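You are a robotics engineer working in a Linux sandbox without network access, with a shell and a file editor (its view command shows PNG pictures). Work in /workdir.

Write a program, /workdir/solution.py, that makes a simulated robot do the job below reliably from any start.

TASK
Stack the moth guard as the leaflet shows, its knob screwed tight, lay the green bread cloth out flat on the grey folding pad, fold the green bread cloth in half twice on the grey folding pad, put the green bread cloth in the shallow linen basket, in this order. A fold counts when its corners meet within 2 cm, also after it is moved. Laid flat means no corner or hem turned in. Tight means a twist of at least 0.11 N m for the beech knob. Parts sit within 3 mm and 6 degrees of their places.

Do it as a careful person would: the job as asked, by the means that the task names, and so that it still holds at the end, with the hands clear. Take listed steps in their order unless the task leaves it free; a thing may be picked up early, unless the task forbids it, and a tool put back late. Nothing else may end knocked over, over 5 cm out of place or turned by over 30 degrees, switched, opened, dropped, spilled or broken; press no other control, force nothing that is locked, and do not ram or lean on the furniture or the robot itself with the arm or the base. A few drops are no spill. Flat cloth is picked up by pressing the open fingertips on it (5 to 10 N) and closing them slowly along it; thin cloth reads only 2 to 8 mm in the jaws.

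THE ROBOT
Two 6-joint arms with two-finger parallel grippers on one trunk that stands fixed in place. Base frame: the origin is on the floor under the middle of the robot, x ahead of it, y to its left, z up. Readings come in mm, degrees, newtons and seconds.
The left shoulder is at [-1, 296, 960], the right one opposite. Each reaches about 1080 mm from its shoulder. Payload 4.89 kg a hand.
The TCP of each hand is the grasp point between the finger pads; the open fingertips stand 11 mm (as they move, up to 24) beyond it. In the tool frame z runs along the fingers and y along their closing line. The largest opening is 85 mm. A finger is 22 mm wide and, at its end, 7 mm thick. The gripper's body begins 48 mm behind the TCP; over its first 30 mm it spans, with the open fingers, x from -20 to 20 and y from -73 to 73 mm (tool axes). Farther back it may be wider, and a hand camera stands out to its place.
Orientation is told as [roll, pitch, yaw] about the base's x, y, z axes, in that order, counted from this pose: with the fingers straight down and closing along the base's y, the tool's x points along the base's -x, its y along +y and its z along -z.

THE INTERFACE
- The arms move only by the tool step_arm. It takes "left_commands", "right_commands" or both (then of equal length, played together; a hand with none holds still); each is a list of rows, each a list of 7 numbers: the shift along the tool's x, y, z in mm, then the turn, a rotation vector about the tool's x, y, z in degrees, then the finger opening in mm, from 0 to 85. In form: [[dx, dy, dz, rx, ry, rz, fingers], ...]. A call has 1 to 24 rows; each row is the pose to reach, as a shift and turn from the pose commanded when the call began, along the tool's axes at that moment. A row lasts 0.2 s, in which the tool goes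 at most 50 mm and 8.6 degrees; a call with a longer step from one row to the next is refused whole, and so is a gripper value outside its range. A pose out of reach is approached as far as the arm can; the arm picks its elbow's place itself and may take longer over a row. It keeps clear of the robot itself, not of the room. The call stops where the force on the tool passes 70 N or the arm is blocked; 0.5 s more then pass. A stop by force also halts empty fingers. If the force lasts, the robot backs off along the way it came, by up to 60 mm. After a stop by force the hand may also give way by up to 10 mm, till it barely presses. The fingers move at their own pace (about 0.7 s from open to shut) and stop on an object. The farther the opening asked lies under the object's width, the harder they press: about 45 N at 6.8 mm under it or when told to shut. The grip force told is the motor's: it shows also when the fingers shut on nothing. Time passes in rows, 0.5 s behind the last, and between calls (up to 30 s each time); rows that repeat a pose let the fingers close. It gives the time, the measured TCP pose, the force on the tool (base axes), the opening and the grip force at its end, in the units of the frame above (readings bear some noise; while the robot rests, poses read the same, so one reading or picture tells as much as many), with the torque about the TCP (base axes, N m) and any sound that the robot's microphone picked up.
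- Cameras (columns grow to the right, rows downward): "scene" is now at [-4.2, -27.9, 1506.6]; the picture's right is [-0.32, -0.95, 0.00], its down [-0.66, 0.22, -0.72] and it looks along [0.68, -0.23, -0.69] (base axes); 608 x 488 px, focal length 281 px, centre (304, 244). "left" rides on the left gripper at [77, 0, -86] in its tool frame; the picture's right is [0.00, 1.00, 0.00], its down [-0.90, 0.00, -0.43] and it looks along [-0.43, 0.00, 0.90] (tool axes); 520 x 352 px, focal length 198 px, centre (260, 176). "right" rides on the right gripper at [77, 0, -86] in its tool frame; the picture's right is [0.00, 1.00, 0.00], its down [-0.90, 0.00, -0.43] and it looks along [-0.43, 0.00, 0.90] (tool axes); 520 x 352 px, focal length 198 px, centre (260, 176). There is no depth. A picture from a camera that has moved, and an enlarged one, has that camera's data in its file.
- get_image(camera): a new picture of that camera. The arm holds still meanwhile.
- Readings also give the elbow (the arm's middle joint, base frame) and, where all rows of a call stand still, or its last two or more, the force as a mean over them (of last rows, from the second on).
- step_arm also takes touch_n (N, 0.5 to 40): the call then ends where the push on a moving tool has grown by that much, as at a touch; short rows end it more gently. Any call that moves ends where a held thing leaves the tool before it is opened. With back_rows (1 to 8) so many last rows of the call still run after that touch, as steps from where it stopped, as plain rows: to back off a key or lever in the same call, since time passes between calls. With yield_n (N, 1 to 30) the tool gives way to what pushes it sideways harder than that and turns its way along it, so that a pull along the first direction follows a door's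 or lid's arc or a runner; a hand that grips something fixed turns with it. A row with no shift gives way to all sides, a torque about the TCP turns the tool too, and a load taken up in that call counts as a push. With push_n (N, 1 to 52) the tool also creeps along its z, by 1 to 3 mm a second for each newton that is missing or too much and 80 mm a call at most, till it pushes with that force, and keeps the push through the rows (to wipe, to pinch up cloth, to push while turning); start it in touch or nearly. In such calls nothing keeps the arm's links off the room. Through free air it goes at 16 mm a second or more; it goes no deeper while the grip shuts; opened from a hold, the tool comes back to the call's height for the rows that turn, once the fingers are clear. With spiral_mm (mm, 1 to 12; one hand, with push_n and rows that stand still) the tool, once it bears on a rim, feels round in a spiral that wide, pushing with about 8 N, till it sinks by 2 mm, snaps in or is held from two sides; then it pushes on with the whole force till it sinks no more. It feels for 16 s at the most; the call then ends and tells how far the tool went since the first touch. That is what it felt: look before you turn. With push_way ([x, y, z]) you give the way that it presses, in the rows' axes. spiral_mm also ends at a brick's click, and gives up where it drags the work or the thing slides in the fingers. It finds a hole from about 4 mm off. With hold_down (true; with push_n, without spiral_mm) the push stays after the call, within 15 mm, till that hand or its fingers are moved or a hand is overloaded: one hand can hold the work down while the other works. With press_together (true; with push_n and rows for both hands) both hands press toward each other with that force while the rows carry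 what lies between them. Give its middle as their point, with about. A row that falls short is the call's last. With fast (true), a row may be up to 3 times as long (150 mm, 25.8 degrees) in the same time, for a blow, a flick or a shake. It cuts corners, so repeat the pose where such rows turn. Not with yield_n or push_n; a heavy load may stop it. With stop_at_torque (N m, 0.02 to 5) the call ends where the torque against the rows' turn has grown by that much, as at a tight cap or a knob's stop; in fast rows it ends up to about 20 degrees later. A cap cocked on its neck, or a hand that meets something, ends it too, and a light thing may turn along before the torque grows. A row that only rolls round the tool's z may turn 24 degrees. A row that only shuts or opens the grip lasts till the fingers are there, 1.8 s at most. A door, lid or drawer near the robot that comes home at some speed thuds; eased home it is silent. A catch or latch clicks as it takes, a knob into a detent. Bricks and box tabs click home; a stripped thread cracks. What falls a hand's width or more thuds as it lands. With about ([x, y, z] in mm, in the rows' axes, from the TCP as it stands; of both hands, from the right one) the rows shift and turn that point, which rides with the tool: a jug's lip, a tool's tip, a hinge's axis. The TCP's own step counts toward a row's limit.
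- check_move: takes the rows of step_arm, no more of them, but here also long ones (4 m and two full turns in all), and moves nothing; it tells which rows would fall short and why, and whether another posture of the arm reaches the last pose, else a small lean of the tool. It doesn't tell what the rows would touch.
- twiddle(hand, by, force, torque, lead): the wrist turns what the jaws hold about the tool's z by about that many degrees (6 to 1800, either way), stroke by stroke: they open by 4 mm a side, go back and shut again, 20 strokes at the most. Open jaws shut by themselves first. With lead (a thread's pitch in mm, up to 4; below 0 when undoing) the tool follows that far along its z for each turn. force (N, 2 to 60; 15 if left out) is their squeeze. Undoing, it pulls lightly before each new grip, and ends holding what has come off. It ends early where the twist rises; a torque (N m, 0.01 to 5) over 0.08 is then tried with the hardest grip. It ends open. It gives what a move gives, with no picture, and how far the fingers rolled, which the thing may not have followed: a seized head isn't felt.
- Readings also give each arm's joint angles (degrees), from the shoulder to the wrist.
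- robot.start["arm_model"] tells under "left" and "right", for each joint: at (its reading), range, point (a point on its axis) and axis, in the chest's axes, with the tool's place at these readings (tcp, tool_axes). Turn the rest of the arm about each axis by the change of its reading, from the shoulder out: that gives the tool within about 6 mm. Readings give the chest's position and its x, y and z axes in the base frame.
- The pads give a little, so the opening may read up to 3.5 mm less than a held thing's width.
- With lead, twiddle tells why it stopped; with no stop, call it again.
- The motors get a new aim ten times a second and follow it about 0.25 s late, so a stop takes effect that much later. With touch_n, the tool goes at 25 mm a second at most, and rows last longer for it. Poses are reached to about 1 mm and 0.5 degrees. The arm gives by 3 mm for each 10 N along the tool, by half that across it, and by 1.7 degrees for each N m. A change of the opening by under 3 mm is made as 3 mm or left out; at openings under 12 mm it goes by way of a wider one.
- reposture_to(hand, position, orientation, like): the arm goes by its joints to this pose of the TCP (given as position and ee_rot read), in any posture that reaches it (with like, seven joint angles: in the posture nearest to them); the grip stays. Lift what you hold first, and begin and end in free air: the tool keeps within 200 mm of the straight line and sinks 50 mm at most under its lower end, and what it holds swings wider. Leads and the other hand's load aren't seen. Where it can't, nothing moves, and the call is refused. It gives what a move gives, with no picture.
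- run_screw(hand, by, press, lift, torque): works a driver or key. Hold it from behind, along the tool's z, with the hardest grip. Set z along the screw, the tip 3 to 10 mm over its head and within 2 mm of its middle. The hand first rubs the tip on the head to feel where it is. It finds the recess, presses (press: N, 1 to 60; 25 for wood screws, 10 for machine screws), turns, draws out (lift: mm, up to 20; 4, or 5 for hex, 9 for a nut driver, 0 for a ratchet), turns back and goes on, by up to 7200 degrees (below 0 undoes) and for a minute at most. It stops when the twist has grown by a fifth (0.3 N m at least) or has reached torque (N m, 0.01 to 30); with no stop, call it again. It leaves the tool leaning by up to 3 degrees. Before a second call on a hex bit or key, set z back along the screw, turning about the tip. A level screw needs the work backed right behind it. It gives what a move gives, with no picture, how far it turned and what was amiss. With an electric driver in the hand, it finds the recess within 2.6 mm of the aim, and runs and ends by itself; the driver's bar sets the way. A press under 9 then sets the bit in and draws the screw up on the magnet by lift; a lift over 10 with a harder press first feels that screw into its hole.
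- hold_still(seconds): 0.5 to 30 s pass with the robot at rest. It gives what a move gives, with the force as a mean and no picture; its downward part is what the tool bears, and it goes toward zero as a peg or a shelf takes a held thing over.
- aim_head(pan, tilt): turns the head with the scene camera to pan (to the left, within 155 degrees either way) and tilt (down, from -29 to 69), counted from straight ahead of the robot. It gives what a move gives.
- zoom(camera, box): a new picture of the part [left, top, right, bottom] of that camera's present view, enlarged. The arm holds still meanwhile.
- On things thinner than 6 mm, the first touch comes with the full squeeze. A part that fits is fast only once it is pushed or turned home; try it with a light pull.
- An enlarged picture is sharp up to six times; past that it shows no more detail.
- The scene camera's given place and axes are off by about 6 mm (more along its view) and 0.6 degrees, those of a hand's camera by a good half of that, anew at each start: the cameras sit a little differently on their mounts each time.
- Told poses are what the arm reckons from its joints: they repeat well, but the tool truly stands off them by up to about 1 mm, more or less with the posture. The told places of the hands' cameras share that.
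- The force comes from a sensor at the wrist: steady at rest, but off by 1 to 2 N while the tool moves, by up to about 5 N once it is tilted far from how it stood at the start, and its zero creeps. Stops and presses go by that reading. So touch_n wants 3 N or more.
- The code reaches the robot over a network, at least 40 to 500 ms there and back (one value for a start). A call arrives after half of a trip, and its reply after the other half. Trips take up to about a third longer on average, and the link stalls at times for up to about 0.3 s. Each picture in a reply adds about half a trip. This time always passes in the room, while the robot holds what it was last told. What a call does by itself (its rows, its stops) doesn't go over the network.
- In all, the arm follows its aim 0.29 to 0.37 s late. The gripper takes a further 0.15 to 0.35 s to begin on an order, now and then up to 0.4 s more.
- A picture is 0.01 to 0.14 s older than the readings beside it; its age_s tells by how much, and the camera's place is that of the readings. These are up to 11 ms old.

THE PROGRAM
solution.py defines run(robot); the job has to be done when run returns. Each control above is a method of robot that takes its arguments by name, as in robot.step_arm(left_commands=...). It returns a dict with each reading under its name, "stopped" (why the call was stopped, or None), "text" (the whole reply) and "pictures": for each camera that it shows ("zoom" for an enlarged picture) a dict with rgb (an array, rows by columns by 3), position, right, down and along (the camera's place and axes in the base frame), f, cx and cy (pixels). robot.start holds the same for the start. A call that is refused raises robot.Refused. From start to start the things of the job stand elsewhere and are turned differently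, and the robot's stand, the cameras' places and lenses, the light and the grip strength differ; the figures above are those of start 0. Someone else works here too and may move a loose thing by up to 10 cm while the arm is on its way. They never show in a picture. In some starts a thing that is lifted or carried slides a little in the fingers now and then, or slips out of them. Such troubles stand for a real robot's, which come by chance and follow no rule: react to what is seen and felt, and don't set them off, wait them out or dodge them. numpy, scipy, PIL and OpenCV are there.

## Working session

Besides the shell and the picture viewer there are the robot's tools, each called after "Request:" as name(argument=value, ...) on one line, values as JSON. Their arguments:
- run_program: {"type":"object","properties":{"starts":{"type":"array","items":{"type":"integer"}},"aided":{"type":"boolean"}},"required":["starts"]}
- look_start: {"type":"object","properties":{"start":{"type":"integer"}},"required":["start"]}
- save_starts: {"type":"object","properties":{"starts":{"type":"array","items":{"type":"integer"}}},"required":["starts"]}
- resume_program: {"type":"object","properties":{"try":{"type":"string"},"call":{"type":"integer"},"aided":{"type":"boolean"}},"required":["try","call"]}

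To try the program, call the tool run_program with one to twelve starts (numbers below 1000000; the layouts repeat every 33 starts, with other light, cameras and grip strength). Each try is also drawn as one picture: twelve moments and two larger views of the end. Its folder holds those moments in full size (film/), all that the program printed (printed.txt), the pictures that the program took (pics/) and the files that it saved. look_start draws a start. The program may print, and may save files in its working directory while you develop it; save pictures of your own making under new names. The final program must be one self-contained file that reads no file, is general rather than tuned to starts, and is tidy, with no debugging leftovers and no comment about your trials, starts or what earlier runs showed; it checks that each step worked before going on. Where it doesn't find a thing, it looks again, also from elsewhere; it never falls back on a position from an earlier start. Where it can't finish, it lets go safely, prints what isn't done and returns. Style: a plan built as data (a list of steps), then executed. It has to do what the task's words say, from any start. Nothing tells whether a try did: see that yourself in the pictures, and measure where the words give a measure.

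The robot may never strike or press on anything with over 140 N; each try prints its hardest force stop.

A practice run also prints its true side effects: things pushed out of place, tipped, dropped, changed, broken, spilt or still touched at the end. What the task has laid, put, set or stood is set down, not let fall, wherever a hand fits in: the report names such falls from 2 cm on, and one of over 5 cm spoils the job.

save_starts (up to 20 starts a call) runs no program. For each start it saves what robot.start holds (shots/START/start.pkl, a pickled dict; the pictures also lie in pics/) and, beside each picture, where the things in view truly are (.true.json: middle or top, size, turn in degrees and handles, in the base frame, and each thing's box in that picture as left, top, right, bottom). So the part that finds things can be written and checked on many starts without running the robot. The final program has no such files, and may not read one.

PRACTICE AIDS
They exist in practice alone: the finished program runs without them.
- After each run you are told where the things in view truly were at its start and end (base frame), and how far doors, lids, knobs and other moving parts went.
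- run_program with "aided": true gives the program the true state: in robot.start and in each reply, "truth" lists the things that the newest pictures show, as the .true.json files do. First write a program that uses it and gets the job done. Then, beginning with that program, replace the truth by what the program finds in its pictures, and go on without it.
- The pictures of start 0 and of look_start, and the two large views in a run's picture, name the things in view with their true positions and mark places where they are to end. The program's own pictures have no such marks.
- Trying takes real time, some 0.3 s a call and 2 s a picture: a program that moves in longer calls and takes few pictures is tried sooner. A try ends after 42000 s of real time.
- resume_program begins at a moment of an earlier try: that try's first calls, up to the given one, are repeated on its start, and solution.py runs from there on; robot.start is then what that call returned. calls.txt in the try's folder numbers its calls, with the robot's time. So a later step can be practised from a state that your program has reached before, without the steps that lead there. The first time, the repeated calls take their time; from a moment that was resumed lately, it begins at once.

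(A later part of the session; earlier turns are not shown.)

Request:
run_program(starts=[420,421,422,423,424,425,426,427,428,429,430,431], aided=true)

```text
start 420: the program ran to its end; ended at 691 s after 328 calls; force stops 0; side effects: lc cloth is still touched; picture: runs/033_start420/film.png
truly, at the start (base frame, mm): moth guard foot middle [768.0, 97.0, 828.0], turned 138.0 degrees; cedar ring middle [649.0, 255.0, 759.0], turned -11.0 degrees; lavender capsule middle [814.0, 250.0, 763.0], turned -84.0 degrees; cedar ring middle [670.0, 151.0, 759.0], turned -84.0 degrees; lavender capsule middle [878.0, 247.0, 763.0], turned 43.0 degrees; cedar ring middle [738.0, 187.0, 759.0], turned 73.0 degrees; lavender capsule middle [939.0, 147.0, 761.0], turned -46.0 degrees; cedar ring middle [663.0, 33.0, 759.0], turned -54.0 degrees; beech knob middle [872.0, 90.0, 764.0], turned -109.0 degrees; green bread cloth middle [831.0, -159.0, 770.0], its own corners [[913.0, -140.0, 757.0], [854.0, -225.0, 744.0], [730.0, -217.0, 744.0], [853.0, -86.0, 781.0]], 19% lying open; basket top [874.0, -539.0, 748.0], turned -75.0 degrees; moth guard board middle [783.0, 162.0, 747.0], turned -84.0 degrees
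truly, at the end (base frame, mm): moth guard foot middle [769.0, 105.0, 828.0], turned 136.0 degrees; cedar ring middle [655.0, 266.0, 759.0], turned -13.0 degrees; lavender capsule middle [820.0, 256.0, 763.0], turned -86.0 degrees; cedar ring middle [674.0, 161.0, 759.0], turned -85.0 degrees; cedar ring middle [742.0, 195.0, 759.0], turned 72.0 degrees; lavender capsule middle [946.0, 151.0, 760.0], turned -45.0 degrees; cedar ring middle [658.0, 52.0, 759.0], turned -32.0 degrees; beech knob middle [874.0, 95.0, 764.0], turned -110.0 degrees; green bread cloth middle [779.0, -182.0, 759.0], its own corners [[696.0, -253.0, 757.0], [652.0, 27.0, 768.0], [684.0, -301.0, 751.0], [970.0, -290.0, 763.0]], 40% lying open; grey folding pad top [863.0, -177.0, 743.0], turned -84.0 degrees; moth guard board middle [787.0, 171.0, 747.0], turned -86.0 degrees; shallow linen basket middle [874.0, -539.0, 767.0], turned -75.0 degrees; clothes peg board middle [880.0, 202.0, 428.0], turned -84.0 degrees

start 421: the program ran to its end; ended at 779 s after 390 calls; force stops 0; side effects: lc cloth is still touched; picture: runs/033_start421/film.png
truly, at the start (base frame, mm): moth guard foot middle [793.0, 6.0, 820.0], turned -89.0 degrees; cedar ring middle [831.0, 196.0, 754.0], turned -41.0 degrees; lavender capsule middle [840.0, 95.0, 761.0], turned 40.0 degrees; cedar ring middle [649.0, 86.0, 757.0], turned 17.0 degrees; lavender capsule middle [911.0, 155.0, 761.0], turned -89.0 degrees; cedar ring middle [752.0, 152.0, 757.0], turned -89.0 degrees; lavender capsule middle [922.0, 66.0, 761.0], turned 47.0 degrees; cedar ring middle [647.0, -29.0, 757.0], turned 71.0 degrees; beech knob middle [857.0, -10.0, 762.0], turned 4.0 degrees; green bread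 cloth middle [769.0, -265.0, 762.0], its own corners [[884.0, -232.0, 742.0], [810.0, -339.0, 742.0], [665.0, -250.0, 742.0], [785.0, -112.0, 743.0]], 30% lying open; grey folding pad top [844.0, -272.0, 741.0], turned -89.0 degrees; basket top [806.0, -679.0, 746.0], turned -92.0 degrees; moth guard board middle [792.0, 72.0, 746.0], turned -89.0 degrees
truly, at the end (base frame, mm): moth guard foot middle [793.0, 6.0, 820.0], turned -89.0 degrees; cedar ring middle [831.0, 196.0, 754.0], turned -41.0 degrees; lavender capsule middle [840.0, 95.0, 761.0], turned 40.0 degrees; cedar ring middle [649.0, 86.0, 757.0], turned 17.0 degrees; cedar ring middle [752.0, 152.0, 757.0], turned -89.0 degrees; lavender capsule middle [922.0, 66.0, 761.0], turned 47.0 degrees; cedar ring middle [647.0, -29.0, 757.0], turned 71.0 degrees; beech knob middle [857.0, -10.0, 762.0], turned 4.0 degrees; green bread cloth middle [784.0, -262.0, 751.0], its own corners [[926.0, -427.0, 760.0], [665.0, -350.0, 742.0], [655.0, -53.0, 762.0], [716.0, -376.0, 742.0]], 37% lying open; grey folding pad top [844.0, -272.0, 741.0], turned -89.0 degrees; basket top [806.0, -679.0, 746.0], turned -92.0 degrees; moth guard board middle [792.0, 72.0, 746.0], turned -89.0 degrees; moth guard leaflet middle [1162.0, -283.0, 874.0], turned -87.0 degrees; shallow linen basket middle [806.0, -679.0, 764.0], turned -92.0 degrees; pile board middle [1007.0, -643.0, 426.0], turned -89.0 degrees; clothes peg board middle [891.0, 104.0, 426.0], turned -89.0 degrees

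start 422: the program ran to its end; ended at 552 s after 280 calls; force stops 0; side effects: lc cloth is still touched; picture: runs/033_start422/film.png
truly, at the start (base frame, mm): moth guard foot middle [757.0, -59.0, 832.0], turned -93.0 degrees; cedar ring middle [628.0, 124.0, 764.0], turned -34.0 degrees; lavender capsule middle [804.0, 93.0, 768.0], turned -93.0 degrees; cedar ring middle [621.0, 15.0, 764.0], turned 71.0 degrees; lavender capsule middle [880.0, 90.0, 768.0], turned -93.0 degrees; cedar ring middle [737.0, 35.0, 764.0], turned -83.0 degrees; lavender capsule middle [827.0, 22.0, 768.0], turned -48.0 degrees; cedar ring middle [603.0, -73.0, 763.0], turned 25.0 degrees; beech knob middle [868.0, -69.0, 770.0], turned -93.0 degrees; green bread cloth middle [707.0, -333.0, 770.0], its own corners [[829.0, -297.0, 751.0], [751.0, -393.0, 749.0], [616.0, -321.0, 749.0], [690.0, -194.0, 749.0]], 27% lying open; grey folding pad top [789.0, -341.0, 748.0], turned -93.0 degrees; basket top [726.0, -747.0, 753.0], turned -99.0 degrees; moth guard board middle [760.0, 11.0, 753.0], turned -93.0 degrees
truly, at the end (base frame, mm): moth guard foot middle [757.0, -59.0, 832.0], turned -93.0 degrees; cedar ring middle [628.0, 124.0, 764.0], turned -34.0 degrees; lavender capsule middle [804.0, 93.0, 768.0], turned -93.0 degrees; cedar ring middle [621.0, 15.0, 764.0], turned 71.0 degrees; lavender capsule middle [880.0, 90.0, 768.0], turned -93.0 degrees; cedar ring middle [737.0, 35.0, 764.0], turned -83.0 degrees; lavender capsule middle [827.0, 22.0, 768.0], turned -48.0 degrees; cedar ring middle [603.0, -73.0, 763.0], turned 25.0 degrees; beech knob middle [868.0, -69.0, 770.0], turned -93.0 degrees; green bread cloth middle [659.0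, -361.0, 1087.0], its own corners [[673.0, -335.0, 1126.0], [693.0, -286.0, 978.0], [701.0, -337.0, 1112.0], [620.0, -404.0, 904.0]], 16% lying open; grey folding pad top [789.0, -341.0, 748.0], turned -93.0 degrees; moth guard board middle [760.0, 11.0, 753.0], turned -93.0 degrees; moth guard leaflet middle [1045.0, -404.0, 881.0], turned -93.0 degrees; shallow linen basket middle [726.0, -747.0, 771.0], turned -99.0 degrees

start 423: the program ran to its end; ended at 721 s after 285 calls; force stops 0; side effects: lc cloth is still touched; picture: runs/033_start423/film.png
truly, at the start (base frame, mm): moth guard foot middle [790.0, 21.0, 820.0], turned -86.0 degrees; cedar ring middle [631.0, 175.0, 750.0], turned -127.0 degrees; lavender capsule middle [820.0, 174.0, 754.0], turned -86.0 degrees; cedar ring middle [691.0, 71.0, 750.0], turned -113.0 degrees; lavender capsule middle [896.0, 179.0, 754.0], turned -86.0 degrees; cedar ring middle [788.0, 106.0, 750.0], turned -155.0 degrees; lavender capsule middle [899.0, 66.0, 754.0], turned 37.0 degrees; cedar ring middle [638.0, -43.0, 748.0], turned -70.0 degrees; beech knob middle [925.0, -2.0, 756.0], turned -64.0 degrees; green bread cloth middle [851.0, -245.0, 759.0], its own corners [[944.0, -223.0, 736.0], [878.0, -313.0, 736.0], [752.0, -289.0, 736.0], [835.0, -169.0, 784.0]], 23% lying open; grey folding pad top [853.0, -252.0, 735.0], turned -86.0 degrees; basket top [809.0, -629.0, 739.0], turned -90.0 degrees; moth guard board middle [785.0, 89.0, 739.0], turned -86.0 degrees
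truly, at the end (base frame, mm): moth guard foot middle [790.0, 26.0, 820.0], turned -88.0 degrees; cedar ring middle [635.0, 184.0, 750.0], turned -128.0 degrees; lavender capsule middle [824.0, 178.0, 754.0], turned -88.0 degrees; cedar ring middle [692.0, 78.0, 750.0], turned -115.0 degrees; lavender capsule middle [900.0, 181.0, 754.0], turned -88.0 degrees; cedar ring middle [790.0, 111.0, 750.0], turned -156.0 degrees; lavender capsule middle [900.0, 69.0, 754.0], turned 36.0 degrees; cedar ring middle [614.0, -11.0, 742.0], turned -88.0 degrees; beech knob middle [925.0, 0.0, 756.0], turned -66.0 degrees; green bread cloth middle [756.0, -199.0, 1133.0], its own corners [[756.0, -245.0, 1043.0], [783.0, -208.0, 1004.0], [748.0, -233.0, 1002.0], [802.0, -182.0, 1057.0]], 13% lying open; grey folding pad top [853.0, -252.0, 735.0], turned -86.0 degrees; moth guard board middle [787.0, 94.0, 739.0], turned -88.0 degrees

start 424: the program ran to its end; ended at 818 s after 400 calls; force stops 0; side effects: lc cloth is still touched; picture: runs/033_start424/film.png
truly, at the start (base frame, mm): moth guard foot middle [812.0, 92.0, 835.0], turned -5.0 degrees; cedar ring middle [659.0, 278.0, 764.0], turned -59.0 degrees; lavender capsule middle [878.0, 241.0, 770.0], turned 170.0 degrees; cedar ring middle [707.0, 161.0, 766.0], turned -3.0 degrees; lavender capsule middle [823.0, 173.0, 770.0], turned 21.0 degrees; cedar ring middle [750.0, 244.0, 766.0], turned -87.0 degrees; lavender capsule middle [903.0, 175.0, 770.0], turned -87.0 degrees; cedar ring middle [671.0, 55.0, 766.0], turned 104.0 degrees; beech knob middle [905.0, 107.0, 771.0], turned -65.0 degrees; green bread cloth middle [893.0, -160.0, 774.0], its own corners [[987.0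, -129.0, 770.0], [934.0, -228.0, 751.0], [779.0, -188.0, 751.0], [915.0, -21.0, 751.0]], 23% lying open; grey folding pad top [856.0, -178.0, 750.0], turned -87.0 degrees; basket top [809.0, -562.0, 755.0], turned -83.0 degrees; moth guard board middle [791.0, 164.0, 754.0], turned -87.0 degrees; shallow linen basket middle [809.0, -562.0, 772.0], turned -83.0 degrees
truly, at the end (base frame, mm): moth guard foot middle [814.0, 95.0, 835.0], turned -7.0 degrees; cedar ring middle [665.0, 287.0, 764.0], turned -58.0 degrees; lavender capsule middle [883.0, 243.0, 770.0], turned 169.0 degrees; cedar ring middle [710.0, 167.0, 766.0], turned -4.0 degrees; lavender capsule middle [827.0, 176.0, 770.0], turned 20.0 degrees; cedar ring middle [755.0, 249.0, 766.0], turned -88.0 degrees; lavender capsule middle [906.0, 177.0, 770.0], turned -88.0 degrees; cedar ring middle [671.0, 69.0, 766.0], turned 109.0 degrees; beech knob middle [907.0, 109.0, 771.0], turned -67.0 degrees; green bread cloth middle [781.0, -156.0, 754.0], its own corners [[865.0, -61.0, 751.0], [863.0, -56.0, 753.0], [853.0, -65.0, 751.0], [862.0, -77.0, 752.0]], 27% lying open; grey folding pad top [856.0, -178.0, 750.0], turned -87.0 degrees; moth guard board middle [794.0, 168.0, 754.0], turned -88.0 degrees; moth guard leaflet middle [1161.0, -125.0, 883.0], turned -82.0 degrees; shallow linen basket middle [809.0, -562.0, 772.0], turned -83.0 degrees

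start 425: the program ran to its end; ended at 743 s after 362 calls; force stops 0; side effects: lc cloth is still touched; picture: runs/033_start425/film.png
truly, at the start (base frame, mm): moth guard foot middle [792.0, 44.0, 825.0], turned -84.0 degrees; cedar ring middle [659.0, 182.0, 760.0], turned -84.0 degrees; lavender capsule middle [820.0, 165.0, 764.0], turned 117.0 degrees; cedar ring middle [668.0, 100.0, 760.0], turned -84.0 degrees; lavender capsule middle [895.0, 206.0, 764.0], turned -84.0 degrees; cedar ring middle [740.0, 117.0, 760.0], turned -165.0 degrees; lavender capsule middle [897.0, 152.0, 764.0], turned -175.0 degrees; cedar ring middle [675.0, -11.0, 760.0], turned 148.0 degrees; beech knob middle [884.0, 17.0, 765.0], turned 89.0 degrees; green bread cloth middle [772.0, -219.0, 766.0], its own corners [[886.0, -175.0, 746.0], [828.0, -288.0, 746.0], [671.0, -237.0, 746.0], [761.0, -64.0, 748.0]], 26% lying open; grey folding pad top [865.0, -227.0, 745.0], turned -84.0 degrees; basket top [867.0, -567.0, 750.0], turned -84.0 degrees; shallow linen basket middle [867.0, -567.0, 768.0], turned -84.0 degrees
truly, at the end (base frame, mm): moth guard foot middle [792.0, 47.0, 825.0], turned -85.0 degrees; lavender capsule middle [822.0, 167.0, 764.0], turned 117.0 degrees; cedar ring middle [668.0, 104.0, 760.0], turned -85.0 degrees; lavender capsule middle [897.0, 207.0, 764.0], turned -85.0 degrees; cedar ring middle [740.0, 121.0, 760.0], turned -166.0 degrees; lavender capsule middle [898.0, 154.0, 764.0], turned -175.0 degrees; cedar ring middle [685.0, 2.0, 760.0], turned 139.0 degrees; beech knob middle [883.0, 19.0, 765.0], turned 88.0 degrees; green bread cloth middle [837.0, -220.0, 865.0], its own corners [[884.0, -185.0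, 747.0], [787.0, -94.0, 1038.0], [835.0, -404.0, 987.0], [947.0, -349.0, 746.0]], 22% lying open; grey folding pad top [865.0, -227.0, 745.0], turned -84.0 degrees; basket top [868.0, -567.0, 750.0], turned -84.0 degrees; shallow linen basket middle [868.0, -567.0, 768.0], turned -84.0 degrees; moth guard board middle [786.0, 115.0, 749.0], turned -85.0 degrees; moth guard leaflet middle [1152.0, -60.0, 877.0], turned -80.0 degrees

start 426: the program ran to its end; ended at 730 s after 294 calls; force stops 0; side effects: lc cloth is still touched; picture: runs/033_start426/film.png
truly, at the start (base frame, mm): moth guard foot middle [775.0, -22.0, 830.0], turned -86.0 degrees; cedar ring middle [609.0, 154.0, 757.0], turned 93.0 degrees; lavender capsule middle [803.0, 134.0, 763.0], turned -86.0 degrees; cedar ring middle [634.0, 30.0, 759.0], turned 72.0 degrees; lavender capsule middle [731.0, 102.0, 763.0], turned 112.0 degrees; cedar ring middle [809.0, 68.0, 759.0], turned -101.0 degrees; lavender capsule middle [917.0, 40.0, 763.0], turned -14.0 degrees; cedar ring middle [625.0, -73.0, 758.0], turned -65.0 degrees; beech knob middle [846.0, -29.0, 765.0], turned -122.0 degrees; green bread cloth middle [843.0, -274.0, 764.0], its own corners [[965.0, -253.0, 746.0], [904.0, -337.0, 744.0], [721.0, -299.0, 744.0], [861.0, -133.0, 744.0]], 32% lying open; grey folding pad top [853.0, -297.0, 743.0], turned -83.0 degrees; basket top [811.0, -690.0, 749.0], turned -83.0 degrees; shallow linen basket middle [811.0, -690.0, 766.0], turned -83.0 degrees; moth guard board middle [770.0, 47.0, 748.0], turned -86.0 degrees
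truly, at the end (base frame, mm): moth guard foot middle [775.0, -22.0, 830.0], turned -86.0 degrees; cedar ring middle [609.0, 154.0, 757.0], turned 94.0 degrees; lavender capsule middle [803.0, 134.0, 763.0], turned -86.0 degrees; cedar ring middle [634.0, 30.0, 759.0], turned 72.0 degrees; lavender capsule middle [732.0, 102.0, 763.0], turned 112.0 degrees; cedar ring middle [809.0, 68.0, 759.0], turned -101.0 degrees; lavender capsule middle [917.0, 40.0, 763.0], turned -14.0 degrees; cedar ring middle [625.0, -73.0, 758.0], turned -65.0 degrees; beech knob middle [846.0, -29.0, 765.0], turned -122.0 degrees; green bread cloth middle [794.0, -310.0, 753.0], its own corners [[704.0, -449.0, 744.0], [985.0, -428.0, 753.0], [716.0, -429.0, 752.0], [670.0, -92.0, 752.0]], 42% lying open; grey folding pad top [853.0, -297.0, 743.0], turned -83.0 degrees; shallow linen basket middle [811.0, -690.0, 766.0], turned -83.0 degrees; moth guard leaflet middle [1089.0, -152.0, 876.0], turned -85.0 degrees; moth guard board middle [770.0, 47.0, 748.0], turned -86.0 degrees

start 427: the program ran to its end; ended at 831 s after 358 calls; force stops 0; side effects: lc cloth is still touched; picture: runs/033_start427/film.png
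truly, at the start (base frame, mm): moth guard foot middle [800.0, 54.0, 820.0], turned -82.0 degrees; cedar ring middle [613.0, 211.0, 746.0], turned 130.0 degrees; lavender capsule middle [816.0, 163.0, 753.0], turned -174.0 degrees; cedar ring middle [634.0, 108.0, 748.0], turned -69.0 degrees; lavender capsule middle [898.0, 216.0, 753.0], turned -82.0 degrees; cedar ring middle [742.0, 194.0, 748.0], turned -82.0 degrees; lavender capsule middle [905.0, 165.0, 753.0], turned -174.0 degrees; cedar ring middle [948.0, 65.0, 748.0], turned 69.0 degrees; beech knob middle [727.0, 138.0, 754.0], turned -113.0 degrees; green bread cloth middle [854.0, -199.0, 758.0], its own corners [[942.0, -162.0, 738.0], [878.0, -266.0, 733.0], [763.0, -244.0, 734.0], [871.0, -140.0, 781.0]], 20% lying open; basket top [953.0, -552.0, 737.0], turned -83.0 degrees; moth guard board middle [790.0, 120.0, 737.0], turned -82.0 degrees
truly, at the end (base frame, mm): moth guard foot middle [800.0, 54.0, 820.0], turned -82.0 degrees; cedar ring middle [613.0, 211.0, 746.0], turned 130.0 degrees; lavender capsule middle [816.0, 163.0, 753.0], turned -174.0 degrees; cedar ring middle [634.0, 108.0, 748.0], turned -69.0 degrees; lavender capsule middle [898.0, 216.0, 753.0], turned -82.0 degrees; cedar ring middle [742.0, 194.0, 748.0], turned -82.0 degrees; lavender capsule middle [905.0, 165.0, 753.0], turned -174.0 degrees; cedar ring middle [948.0, 65.0, 748.0], turned 69.0 degrees; beech knob middle [727.0, 138.0, 754.0], turned -113.0 degrees; green bread cloth middle [725.0, -224.0, 717.0], its own corners [[658.0, -398.0, 625.0], [902.0, -388.0, 737.0], [833.0, -112.0, 733.0], [605.0, -50.0, 639.0]], 65% lying open; grey folding pad top [873.0, -217.0, 733.0], turned -84.0 degrees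; shallow linen basket middle [953.0, -552.0, 754.0], turned -83.0 degrees; moth guard leaflet middle [1194.0, -152.0, 865.0], turned -92.0 degrees; moth guard board middle [790.0, 120.0, 737.0], turned -82.0 degrees

start 428: the program ran to its end; ended at 657 s after 311 calls; force stops 0; side effects: lc cloth is still touched; picture: runs/033_start428/film.png
truly, at the start (base frame, mm): moth guard foot middle [759.0, -26.0, 820.0], turned -87.0 degrees; cedar ring middle [629.0, 160.0, 744.0], turned 153.0 degrees; lavender capsule middle [792.0, 120.0, 751.0], turned -87.0 degrees; cedar ring middle [669.0, 56.0, 747.0], turned 91.0 degrees; lavender capsule middle [871.0, 90.0, 751.0], turned 26.0 degrees; cedar ring middle [716.0, 117.0, 747.0], turned -87.0 degrees; lavender capsule middle [779.0, 59.0, 751.0], turned 100.0 degrees; cedar ring middle [603.0, -41.0, 744.0], turned 7.0 degrees; beech knob middle [679.0, -22.0, 753.0], turned -140.0 degrees; green bread cloth middle [818.0, -296.0, 758.0], its own corners [[914.0, -256.0, 743.0], [842.0, -370.0, 732.0], [741.0, -376.0, 732.0], [844.0, -245.0, 784.0]], 20% lying open; grey folding pad top [817.0, -303.0, 731.0], turned -87.0 degrees; basket top [794.0, -690.0, 736.0], turned -93.0 degrees; moth guard board middle [756.0, 39.0, 735.0], turned -87.0 degrees
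truly, at the end (base frame, mm): moth guard foot middle [759.0, -26.0, 820.0], turned -87.0 degrees; cedar ring middle [629.0, 160.0, 744.0], turned 153.0 degrees; lavender capsule middle [792.0, 120.0, 751.0], turned -87.0 degrees; cedar ring middle [669.0, 56.0, 747.0], turned 91.0 degrees; lavender capsule middle [871.0, 90.0, 751.0], turned 26.0 degrees; cedar ring middle [716.0, 117.0, 747.0], turned -87.0 degrees; lavender capsule middle [779.0, 59.0, 751.0], turned 100.0 degrees; cedar ring middle [603.0, -41.0, 744.0], turned 7.0 degrees; beech knob middle [679.0, -22.0, 753.0], turned -140.0 degrees; green bread cloth middle [698.0, -272.0, 1210.0], its own corners [[718.0, -185.0, 1063.0], [722.0, -213.0, 1179.0], [636.0, -344.0, 1109.0], [650.0, -286.0, 1196.0]], 14% lying open; grey folding pad top [817.0, -303.0, 731.0], turned -87.0 degrees; basket top [794.0, -690.0, 736.0], turned -93.0 degrees; moth guard board middle [756.0, 39.0, 735.0], turned -87.0 degrees

start 429: the program ran to its end; ended at 843 s after 382 calls; force stops 0; side effects: lc cloth is still touched; picture: runs/033_start429/film.png
truly, at the start (base frame, mm): moth guard foot middle [761.0, -116.0, 822.0], turned -96.0 degrees; cedar ring middle [662.0, 85.0, 754.0], turned 116.0 degrees; lavender capsule middle [777.0, -36.0, 761.0], turned -61.0 degrees; cedar ring middle [609.0, -9.0, 754.0], turned -119.0 degrees; lavender capsule middle [892.0, 15.0, 761.0], turned -96.0 degrees; cedar ring middle [740.0, 32.0, 757.0], turned -96.0 degrees; lavender capsule middle [906.0, -79.0, 761.0], turned -84.0 degrees; cedar ring middle [674.0, -121.0, 757.0], turned 64.0 degrees; beech knob middle [835.0, -121.0, 763.0], turned -119.0 degrees; green bread cloth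 middle [778.0, -380.0, 767.0], its own corners [[874.0, -388.0, 757.0], [796.0, -458.0, 743.0], [716.0, -422.0, 754.0], [815.0, -299.0, 773.0]], 22% lying open; basket top [708.0, -753.0, 747.0], turned -87.0 degrees; shallow linen basket middle [708.0, -753.0, 764.0], turned -87.0 degrees
truly, at the end (base frame, mm): moth guard foot middle [761.0, -116.0, 822.0], turned -96.0 degrees; cedar ring middle [609.0, -9.0, 754.0], turned -119.0 degrees; lavender capsule middle [892.0, 15.0, 761.0], turned -96.0 degrees; lavender capsule middle [906.0, -79.0, 761.0], turned -84.0 degrees; cedar ring middle [674.0, -121.0, 757.0], turned 64.0 degrees; beech knob middle [835.0, -121.0, 763.0], turned -119.0 degrees; green bread cloth middle [646.0, -366.0, 1080.0], its own corners [[609.0, -392.0, 1045.0], [613.0, -407.0, 1085.0], [613.0, -385.0, 967.0], [610.0, -412.0, 985.0]], 12% lying open; grey folding pad top [775.0, -399.0, 742.0], turned -96.0 degrees; basket top [708.0, -753.0, 747.0], turned -87.0 degrees; moth guard leaflet middle [1062.0, -401.0, 875.0], turned -111.0 degrees; shallow linen basket middle [708.0, -753.0, 764.0], turned -87.0 degrees

start 430: the program ran to its end; ended at 790 s after 369 calls; force stops 0; side effects: lc cloth is still touched; picture: runs/033_start430/film.png
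truly, at the start (base frame, mm): moth guard foot middle [755.0, -52.0, 826.0], turned -96.0 degrees; cedar ring middle [656.0, 106.0, 759.0], turned -96.0 degrees; lavender capsule middle [810.0, 90.0, 763.0], turned -96.0 degrees; cedar ring middle [648.0, 25.0, 759.0], turned -96.0 degrees; lavender capsule middle [830.0, 20.0, 763.0], turned -113.0 degrees; cedar ring middle [731.0, 70.0, 759.0], turned -100.0 degrees; lavender capsule middle [899.0, -4.0, 763.0], turned -137.0 degrees; cedar ring middle [602.0, -71.0, 758.0], turned -119.0 degrees; beech knob middle [830.0, -76.0, 765.0], turned -18.0 degrees; green bread cloth middle [743.0, -308.0, 766.0], its own corners [[853.0, -276.0, 748.0], [780.0, -382.0, 745.0], [641.0, -352.0, 754.0], [775.0, -201.0, 751.0]], 26% lying open; basket top [799.0, -687.0, 749.0], turned -90.0 degrees; moth guard board middle [762.0, 14.0, 748.0], turned -96.0 degrees
truly, at the end (base frame, mm): moth guard foot middle [755.0, -52.0, 826.0], turned -96.0 degrees; lavender capsule middle [810.0, 90.0, 763.0], turned -96.0 degrees; lavender capsule middle [830.0, 20.0, 763.0], turned -113.0 degrees; lavender capsule middle [899.0, -4.0, 763.0], turned -137.0 degrees; cedar ring middle [602.0, -71.0, 758.0], turned -119.0 degrees; beech knob middle [830.0, -76.0, 765.0], turned -18.0 degrees; green bread cloth middle [697.0, -274.0, 763.0], its own corners [[657.0, -338.0, 820.0], [637.0, -348.0, 842.0], [610.0, -370.0, 745.0], [609.0, -366.0, 746.0]], 26% lying open; grey folding pad top [789.0, -334.0, 744.0], turned -92.0 degrees; moth guard board middle [762.0, 14.0, 748.0], turned -96.0 degrees; shallow linen basket middle [799.0, -687.0, 767.0], turned -90.0 degrees; moth guard leaflet middle [1102.0, -219.0, 876.0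], turned -93.0 degrees

start 431: the program ran to its end; ended at 698 s after 301 calls; force stops 0; side effects: lc cloth is still touched; picture: runs/033_start431/film.png
truly, at the start (base frame, mm): moth guard foot middle [757.0, -122.0, 828.0], turned -97.0 degrees; cedar ring middle [661.0, 95.0, 756.0], turned -42.0 degrees; lavender capsule middle [757.0, -31.0, 763.0], turned 110.0 degrees; cedar ring middle [687.0, -37.0, 759.0], turned 77.0 degrees; lavender capsule middle [888.0, 20.0, 763.0], turned -97.0 degrees; cedar ring middle [740.0, 38.0, 759.0], turned -97.0 degrees; lavender capsule middle [879.0, -60.0, 763.0], turned -97.0 degrees; cedar ring middle [640.0, -157.0, 759.0], turned 170.0 degrees; beech knob middle [865.0, -139.0, 765.0], turned -97.0 degrees; green bread cloth middle [723.0, -377.0, 768.0], its own corners [[824.0, -370.0, 745.0], [741.0, -442.0, 744.0], [617.0, -385.0, 744.0], [751.0, -319.0, 774.0]], 22% lying open; basket top [654.0, -794.0, 748.0], turned -97.0 degrees
truly, at the end (base frame, mm): moth guard foot middle [761.0, -114.0, 828.0], turned -99.0 degrees; cedar ring middle [670.0, 107.0, 756.0], turned -39.0 degrees; lavender capsule middle [763.0, -24.0, 763.0], turned 108.0 degrees; cedar ring middle [693.0, -28.0, 759.0], turned 75.0 degrees; lavender capsule middle [896.0, 23.0, 763.0], turned -99.0 degrees; cedar ring middle [748.0, 46.0, 759.0], turned -99.0 degrees; lavender capsule middle [883.0, -57.0, 763.0], turned -99.0 degrees; cedar ring middle [649.0, -138.0, 759.0], turned -178.0 degrees; beech knob middle [867.0, -136.0, 765.0], turned -99.0 degrees; green bread cloth middle [698.0, -395.0, 999.0], its own corners [[781.0, -247.0, 831.0], [695.0, -265.0, 1165.0], [672.0, -556.0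, 1137.0], [687.0, -570.0, 825.0]], 8% lying open; grey folding pad top [770.0, -399.0, 743.0], turned -97.0 degrees
```

```bash
cd /workdir && cat > tools/logs.sh <<'P'
#!/bin/bash
# logs.sh NNN [pattern] : short logs (lines with a leading dot are detail; pattern selects instead)
cd /workdir; r=$1; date
for d in runs/${r}*; do echo -n "== ${d##*start} $(tail -1 $d/log.txt | cut -d']' -f1) "; if [ -n "$2" ]; then grep -E "$2" $d/log.txt; else grep -v "\] \.\|STOP\|took\| str " $d/log.txt; fi | sed 's/^\[ *[0-9]*|\([0-9]*\)|[0-9]*s\]/\1/; s/Could not [^:]*://; s/the //g; s/  */ /g' | cut -c1-${W:-60} | awk '{k=$0; sub(/^[0-9]+/,"",k); if(k!=p)print; p=k}' | paste -sd'|'; done
P
W=44 tools/logs.sh 033
```

```text
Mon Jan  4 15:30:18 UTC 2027
== 420 [3306|328|691s 37 open 0.19|86 cover 1.0|105 FLAT 1.00 [3,2,0,3] z 1|135 FOLD 2 est 5 [366,181,367,183] sk5 bl3 r|135 true [5,5] [[54,175],[50,173],[43,-192],|139 FOLD 2 est 4 [366,181,367,183] sk5 bl4 r|139 true [5,5] [[54,175],[50,173],[43,-192],|147 FOLD 2 est 5 [181,365,180,364] sk5 bl5 r|147 true [3,5] [[14,-34],[17,-38],[378,-62],|172 FOLD 4 est 14 [186,186,186,184] sk3 bl4 |172 true 17 [[-8,-0],[-5,-4],[8,-1],[6,5]]|178 FOLD 4 est 14 [186,186,186,184] sk3 bl4 |178 true 17 [[-8,-0],[-5,-4],[8,-1],[6,5]]|178 CARRY A|187 FOLD 4 est 12 [187,184,186,184] sk2 bl5 |187 true 16 [[8,1],[4,5],[-7,-0],[-5,-6]]|200 SHORT right hand out of reach, appro row|200 ## a hand did not reach its place.|211 FOLD 4 est 102 [175,134,204,143] sk2 bl1|211 true 67 [[9,0],[32,-13],[-28,15],[-13,-3|211 ## corners of cloth do not meet.|216 FOLD 2 est 212 [175,134,204,143] sk1 bl1|216 true [22,23] [[188,68],[212,54],[151,82]|216 ## corners of cloth do not meet.|221 open 0.18|221 ## cloth does not lie flat.|226 open 0.18|328 TIME
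== 421 [3311|390|779s 37 open 0.30|86 cover 0.6|113 open 0.87 [5,2,4,0] [306,365,358,356] sk|124 cover 1.0|143 FLAT 1.00 [4,1,4,1] z 3|173 FOLD 2 est 8 [368,180,368,183] sk6 bl5 r|173 true [7,9] [[42,-202],[43,163],[51,167],|177 FOLD 2 est 8 [368,180,368,183] sk6 bl5 r|177 true [7,9] [[42,-202],[43,163],[51,167],|189 IRON|193 FOLD 2 est 9 [369,181,368,184] sk6 bl5 r|193 true [7,9] [[42,-203],[43,163],[51,167],|201 FOLD 2 est 8 [184,365,179,368] sk1 bl5 r|201 true [7,9] [[384,-56],[22,-44],[18,-36],|226 FOLD 4 est 16 [186,185,189,186] sk3 bl3 |226 true 20 [[5,-4],[-3,-7],[-4,2],[2,9]]|232 FOLD 4 est 15 [186,185,189,186] sk3 bl3 |232 true 20 [[5,-4],[-3,-7],[-4,2],[2,9]]|232 CARRY B|240 FOLD 4 est 17 [187,186,186,188] sk0 bl8 |240 true 19 [[4,4],[6,-2],[-1,-4],[-10,1]]|253 SHORT right hand out of reach, appro row|253 ## a hand did not reach its place.|264 FOLD 4 est 94 [188,157,173,135] sk5 bl11|264 true 80 [[-32,7],[47,-4],[1,-12],[-16,9]|264 ## corners of cloth do not meet.|269 FOLD 2 est 210 [189,158,173,135] sk6 bl1|269 true [16,26] [[146,-60],[225,-71],[178,-|269 ## corners of cloth do not meet.|274 open 0.19|274 ## cloth does not lie flat.|279 open 0.19|390 TIME
== 422 [2611|280|552s 39 open 0.27|102 cover 0.9|121 FLAT 0.98 [2,4,1,2] z 9|125 FLAT 0.98 [2,4,2,2] z 9|151 FOLD 2 est 11 [365,181,369,181] sk2 bl5 |151 true [7,7] [[33,153],[27,155],[44,-209],|155 FOLD 2 est 11 [365,181,368,181] sk1 bl5 |155 true [7,7] [[33,153],[27,155],[44,-209],|163 FOLD 2 est 11 [182,361,182,369] sk3 bl4 |163 true [7,8] [[17,-39],[15,-45],[375,-60],|177 ## edge of cloth is not where it should |186 FOLD 2 est 231 [186,107,197,103] sk27 bl|186 true [4,26] [[141,-96],[144,-98],[166,-1|186 ## corners of cloth do not meet.|191 open 0.16|191 ## cloth does not lie flat.|196 open 0.16|221 SHORT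 left hand out of reach, approa row|221 ## a hand did not reach its place.|222 SHORT left hand out of reach, approa row|222 SHORT right hand out of reach, appro row|223 SHORT left hand out of reach, approa row|223 SHORT right hand out of reach, appro row|224 SHORT left hand out of reach, approa row|224 SHORT right hand out of reach, appro row|237 ## a hand did not reach its place.|238 SHORT right hand out of reach, appro row|241 ## a hand did not reach its place.|242 SHORT right hand out of reach, appro row|245 ## a hand did not reach its place.|246 SHORT right hand out of reach, appro row|249 ## a hand did not reach its place.|250 SHORT right hand out of reach, appro row|253 ## a hand did not reach its place.|254 SHORT right hand out of reach, appro row|257 ## a hand did not reach its place.|258 SHORT right hand out of reach, appro row|261 ## a hand did not reach its place.|262 SHORT right hand out of reach, appro row|265 ## a hand did not reach its place.|266 SHORT right hand out of reach, appro row|269 ## a hand did not reach its place.|270 SHORT right hand out of reach, appro row|273 ## a hand did not reach its place.|274 SHORT right hand out of reach, appro row|277 ## a hand did not reach its place.|278 SHORT right hand out of reach, appro row|280 LEFT ['lay clot']
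== 423 [3311|285|721s 37 open 0.23|120 cover 1.0|139 open 0.98 [5,3,2,2] [355,365,357,367] sk|150 cover 1.0|152 ## stopped in row 5 (right hand): held t|160 open 0.15|212 ## stopped in row 3 (right hand): held t|218 open 0.31|264 ## stopped in row 3 (right hand): held t|270 open 0.36|273 ## cloth has slipped from jaws.|279 open 0.36|285 TIME
== 424 [3303|400|818s 36 open 0.23|52 ## cloth has slipped from jaws.|60 open 0.18|105 ## stopped in row 2 (right hand): held t|111 open 0.39|166 cover 1.0|261 open 0.87 [3,3,6,1] [318,365,351,343] sk|272 cover 1.0|299 FLAT 0.98 [2,3,6,3] z 1|302 smooth|306 FLAT 0.98 [2,4,5,4] z 1|310 FLAT 0.98 [2,3,5,3] z 1|336 FOLD 2 est 5 [365,181,367,181] sk3 bl4 r|336 true [5,8] [[39,177],[31,176],[20,-187],|340 FOLD 2 est 5 [365,181,367,181] sk3 bl3 r|340 true [5,8] [[39,177],[31,176],[20,-187],|348 FOLD 2 est 6 [183,361,178,364] sk0 bl4 r|348 true [5,8] [[13,-30],[15,-38],[375,-59],|373 FOLD 4 est 21 [191,184,186,186] sk1 bl8 |373 true 21 [[-4,-4],[-4,-9],[9,-0],[-1,12]]|379 FOLD 4 est 21 [191,183,186,186] sk1 bl8 |379 true 21 [[-4,-4],[-4,-9],[9,-0],[-1,12]]|379 CARRY B|387 FOLD 4 est 25 [186,191,184,187] sk4 bl11|387 true 20 [[4,-4],[8,-4],[1,8],[-12,0]]|390 ## edge of cloth is not where it should |397 FOLD 4 est 26 [187,192,184,187] sk4 bl11|397 true 20 [[4,-4],[8,-4],[1,8],[-12,0]]|397 CARRY B|400 TIME
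== 425 [3310|362|743s 37 open 0.26|86 cover 1.0|105 FLAT 0.98 [6,2,3,2] z 1|108 smooth|112 FLAT 0.98 [6,2,2,2] z 1|116 FLAT 0.98 [6,2,3,2] z 1|142 FOLD 2 est 8 [367,181,370,180] sk2 bl5 r|142 true [3,6] [[31,-214],[35,147],[29,149],|146 FOLD 2 est 9 [367,181,370,180] sk2 bl4 r|146 true [3,6] [[31,-214],[35,147],[29,149],|158 IRON|162 FOLD 2 est 9 [367,181,371,180] sk2 bl4 r|162 true [3,6] [[31,-214],[35,147],[29,149],|170 FOLD 2 est 4 [180,362,181,365] sk6 bl4 r|170 true [2,6] [[379,-54],[21,-43],[20,-49],|195 FOLD 4 est 15 [184,187,185,186] sk2 bl5 |195 true 20 [[1,7],[-6,0],[-8,-3],[12,-5]]|201 FOLD 4 est 15 [184,187,185,186] sk2 bl4 |201 true 20 [[1,7],[-6,0],[-8,-3],[12,-5]]|201 CARRY K|221 SHORT right hand out of reach, appro row|221 ## a hand did not reach its place.|232 FOLD 4 est 247 [196,62,221,153] sk25 bl3|232 true 47 [[-11,1],[10,5],[20,10],[-19,-16|232 ## corners of cloth do not meet.|237 FOLD 2 est 289 [196,63,220,152] sk25 bl3|237 true [15,19] [[207,4],[228,8],[238,13],[|237 ## corners of cloth do not meet.|242 open 0.16|242 ## cloth does not lie flat.|247 open 0.16|361 cover 1.0|362 TIME
== 426 [3304|294|730s 37 open 0.32|94 ## a corner of cloth eludes jaws.|101 open 0.45|157 ## stopped in row 2 (right hand): held t|163 open 0.47|219 ## stopped in row 2 (right hand): held t|228 open 0.17|285 ## stopped in row 2 (right hand): held t|291 open 0.46|294 TIME
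== 427 [3304|358|831s 37 open 0.20|92 cover 0.6|111 FLAT 1.00 [1,0,1,0] z 6|115 FLAT 1.00 [0,0,1,0] z 6|141 FOLD 2 est 5 [366,181,367,181] sk1 bl5 r|141 true [10,14] [[29,-185],[42,179],[55,183|145 FOLD 2 est 6 [366,181,367,181] sk1 bl5 r|145 true [10,14] [[29,-185],[42,179],[55,183|157 IRON|161 FOLD 2 est 5 [366,181,366,182] sk2 bl4 r|161 true [10,14] [[29,-185],[42,179],[55,183|169 FOLD 2 est 5 [182,363,181,367] sk5 bl4 r|169 true [9,14] [[380,-56],[20,-51],[15,-39]|194 FOLD 4 est 13 [185,187,185,184] sk0 bl4 |194 true 14 [[6,-3],[-4,-6],[-6,3],[4,6]]|200 FOLD 4 est 13 [185,187,185,184] sk0 bl4 |200 true 14 [[6,-3],[-4,-6],[-6,3],[4,6]]|200 CARRY B|208 FOLD 4 est 18 [184,184,187,189] sk1 bl7 |208 true 14 [[3,5],[6,-3],[-3,-7],[-6,4]]|211 ## edge of cloth is not where it should |218 FOLD 4 est 17 [184,183,187,188] sk1 bl7 |218 true 14 [[3,5],[6,-3],[-3,-7],[-6,4]]|218 CARRY B|226 FOLD 4 est 12 [187,185,183,185] sk0 bl6 |226 true 14 [[-5,3],[2,6],[6,-3],[-4,-6]]|237 SHORT right hand out of reach, appro row|237 ## a hand did not reach its place.|248 FOLD 4 est 121 [189,129,189,121] sk50 bl|248 true 49 [[-23,3],[26,6],[7,-5],[-10,-5]]|248 ## corners of cloth do not meet.|253 FOLD 2 est 211 [190,130,189,122] sk54 bl|253 true [14,17] [[137,80],[186,84],[167,73]|253 ## corners of cloth do not meet.|258 open 0.16|258 ## cloth does not lie flat.|263 open 0.16|346 cover 1.0|358 TIME
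== 428 [3309|311|657s 36 open 0.20|91 cover 0.1|128 cover 1.0|143 ## stopped in row 1 (right hand): held t|156 open 0.86 [5,3,3,10] [292,366,329,363] s|166 ## cloth has slipped from jaws.|174 open 0.15|236 cover 1.0|275 SHORT left hand out of reach, approa row|275 ## stopped in row 13 (right hand): held |276 SHORT left hand out of reach, approa row|276 SHORT right hand out of reach, appro row|277 SHORT left hand out of reach, approa row|277 SHORT right hand out of reach, appro row|278 SHORT left hand out of reach, approa row|283 SHORT right hand out of reach, appro row|283 ## a hand did not reach its place.|285 SHORT left hand out of reach, approa row|293 open 0.17|311 TIME
== 429 [3310|382|843s 41 open 0.22|96 cover 0.5|115 FLAT 0.97 [2,4,5,6] z 1|118 smooth|122 FLAT 0.97 [3,4,5,4] z 1|126 FLAT 0.97 [2,4,5,5] z 1|153 FOLD 2 est 11 [366,181,372,183] sk0 bl5 |153 true [3,8] [[27,154],[21,-202],[23,-204]|157 FOLD 2 est 11 [366,181,372,183] sk0 bl5 |157 true [3,8] [[27,154],[21,-202],[23,-204]|169 IRON|173 FOLD 2 est 11 [366,181,371,183] sk0 bl5 |173 true [3,8] [[27,154],[21,-202],[23,-204]|181 FOLD 2 est 9 [185,366,179,363] sk0 bl3 r|181 true [3,8] [[18,-45],[375,-53],[377,-51]|195 ## edge of cloth is not where it should |204 FOLD 2 est 210 [188,146,186,123] sk1 bl1|204 true [4,41] [[141,-97],[191,-93],[131,-5|204 ## corners of cloth do not meet.|209 open 0.19|209 ## cloth does not lie flat.|214 open 0.19|277 cover 1.0|296 open 0.97 [1,1,5,1] [354,365,356,369] sk|307 cover 1.0|326 open 1.00 [2,1,4,9] z 14|329 smooth|333 FLAT 1.00 [2,1,4,2] z 12|364 FOLD 2 est 34 [362,183,373,166] sk2 bl4 |364 true [2,17] [[47,-196],[32,-191],[62,166|364 ## corners of cloth do not meet.|369 open 0.49|381 SHORT left hand out of reach, approa row|381 ## a hand did not reach its place.|382 SHORT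 left hand out of reach, approa row|382 TIME
== 430 [3304|369|790s 38 open 0.26|99 cover 0.9|126 open 0.82 [4,2,2,2] [286,364,283,368] sk|142 cover 1.0|169 open 0.83 [3,4,2,1] [282,360,276,370] sk|180 cover 1.0|195 ## stopped in row 1 (right hand): held t|208 open 0.82 [3,4,2,1] [282,360,269,369] sk|219 cover 1.0|246 open 0.83 [3,4,3,1] [287,361,270,370] sk|295 cover 1.0|314 FLAT 0.98 [1,3,0,2] z 4|318 FLAT 0.98 [1,3,0,3] z 4|344 FOLD 2 est 10 [362,181,373,180] sk2 bl3 |344 true [5,14] [[43,155],[29,152],[41,-209]|348 FOLD 2 est 11 [362,181,373,181] sk2 bl3 |348 true [5,14] [[43,155],[29,152],[41,-209]|356 FOLD 2 est 4 [181,360,182,365] sk7 bl4 r|356 true [5,15] [[8,-18],[10,-32],[366,-68],|369 TIME
== 431 [3300|301|698s 42 open 0.22|97 cover 1.0|116 FLAT 0.98 [6,4,2,2] z 14|119 smooth|123 FLAT 0.98 [6,5,3,1] z 14|127 FLAT 0.98 [6,4,2,2] z 14|154 FOLD 2 est 36 [362,181,373,164] sk2 bl6 |154 true [6,10] [[49,159],[54,159],[45,-200]|154 ## corners of cloth do not meet.|159 open 0.49|263 cover 0.9|290 open 0.83 [5,3,1,3] [305,363,287,369] sk|301 TIME
```

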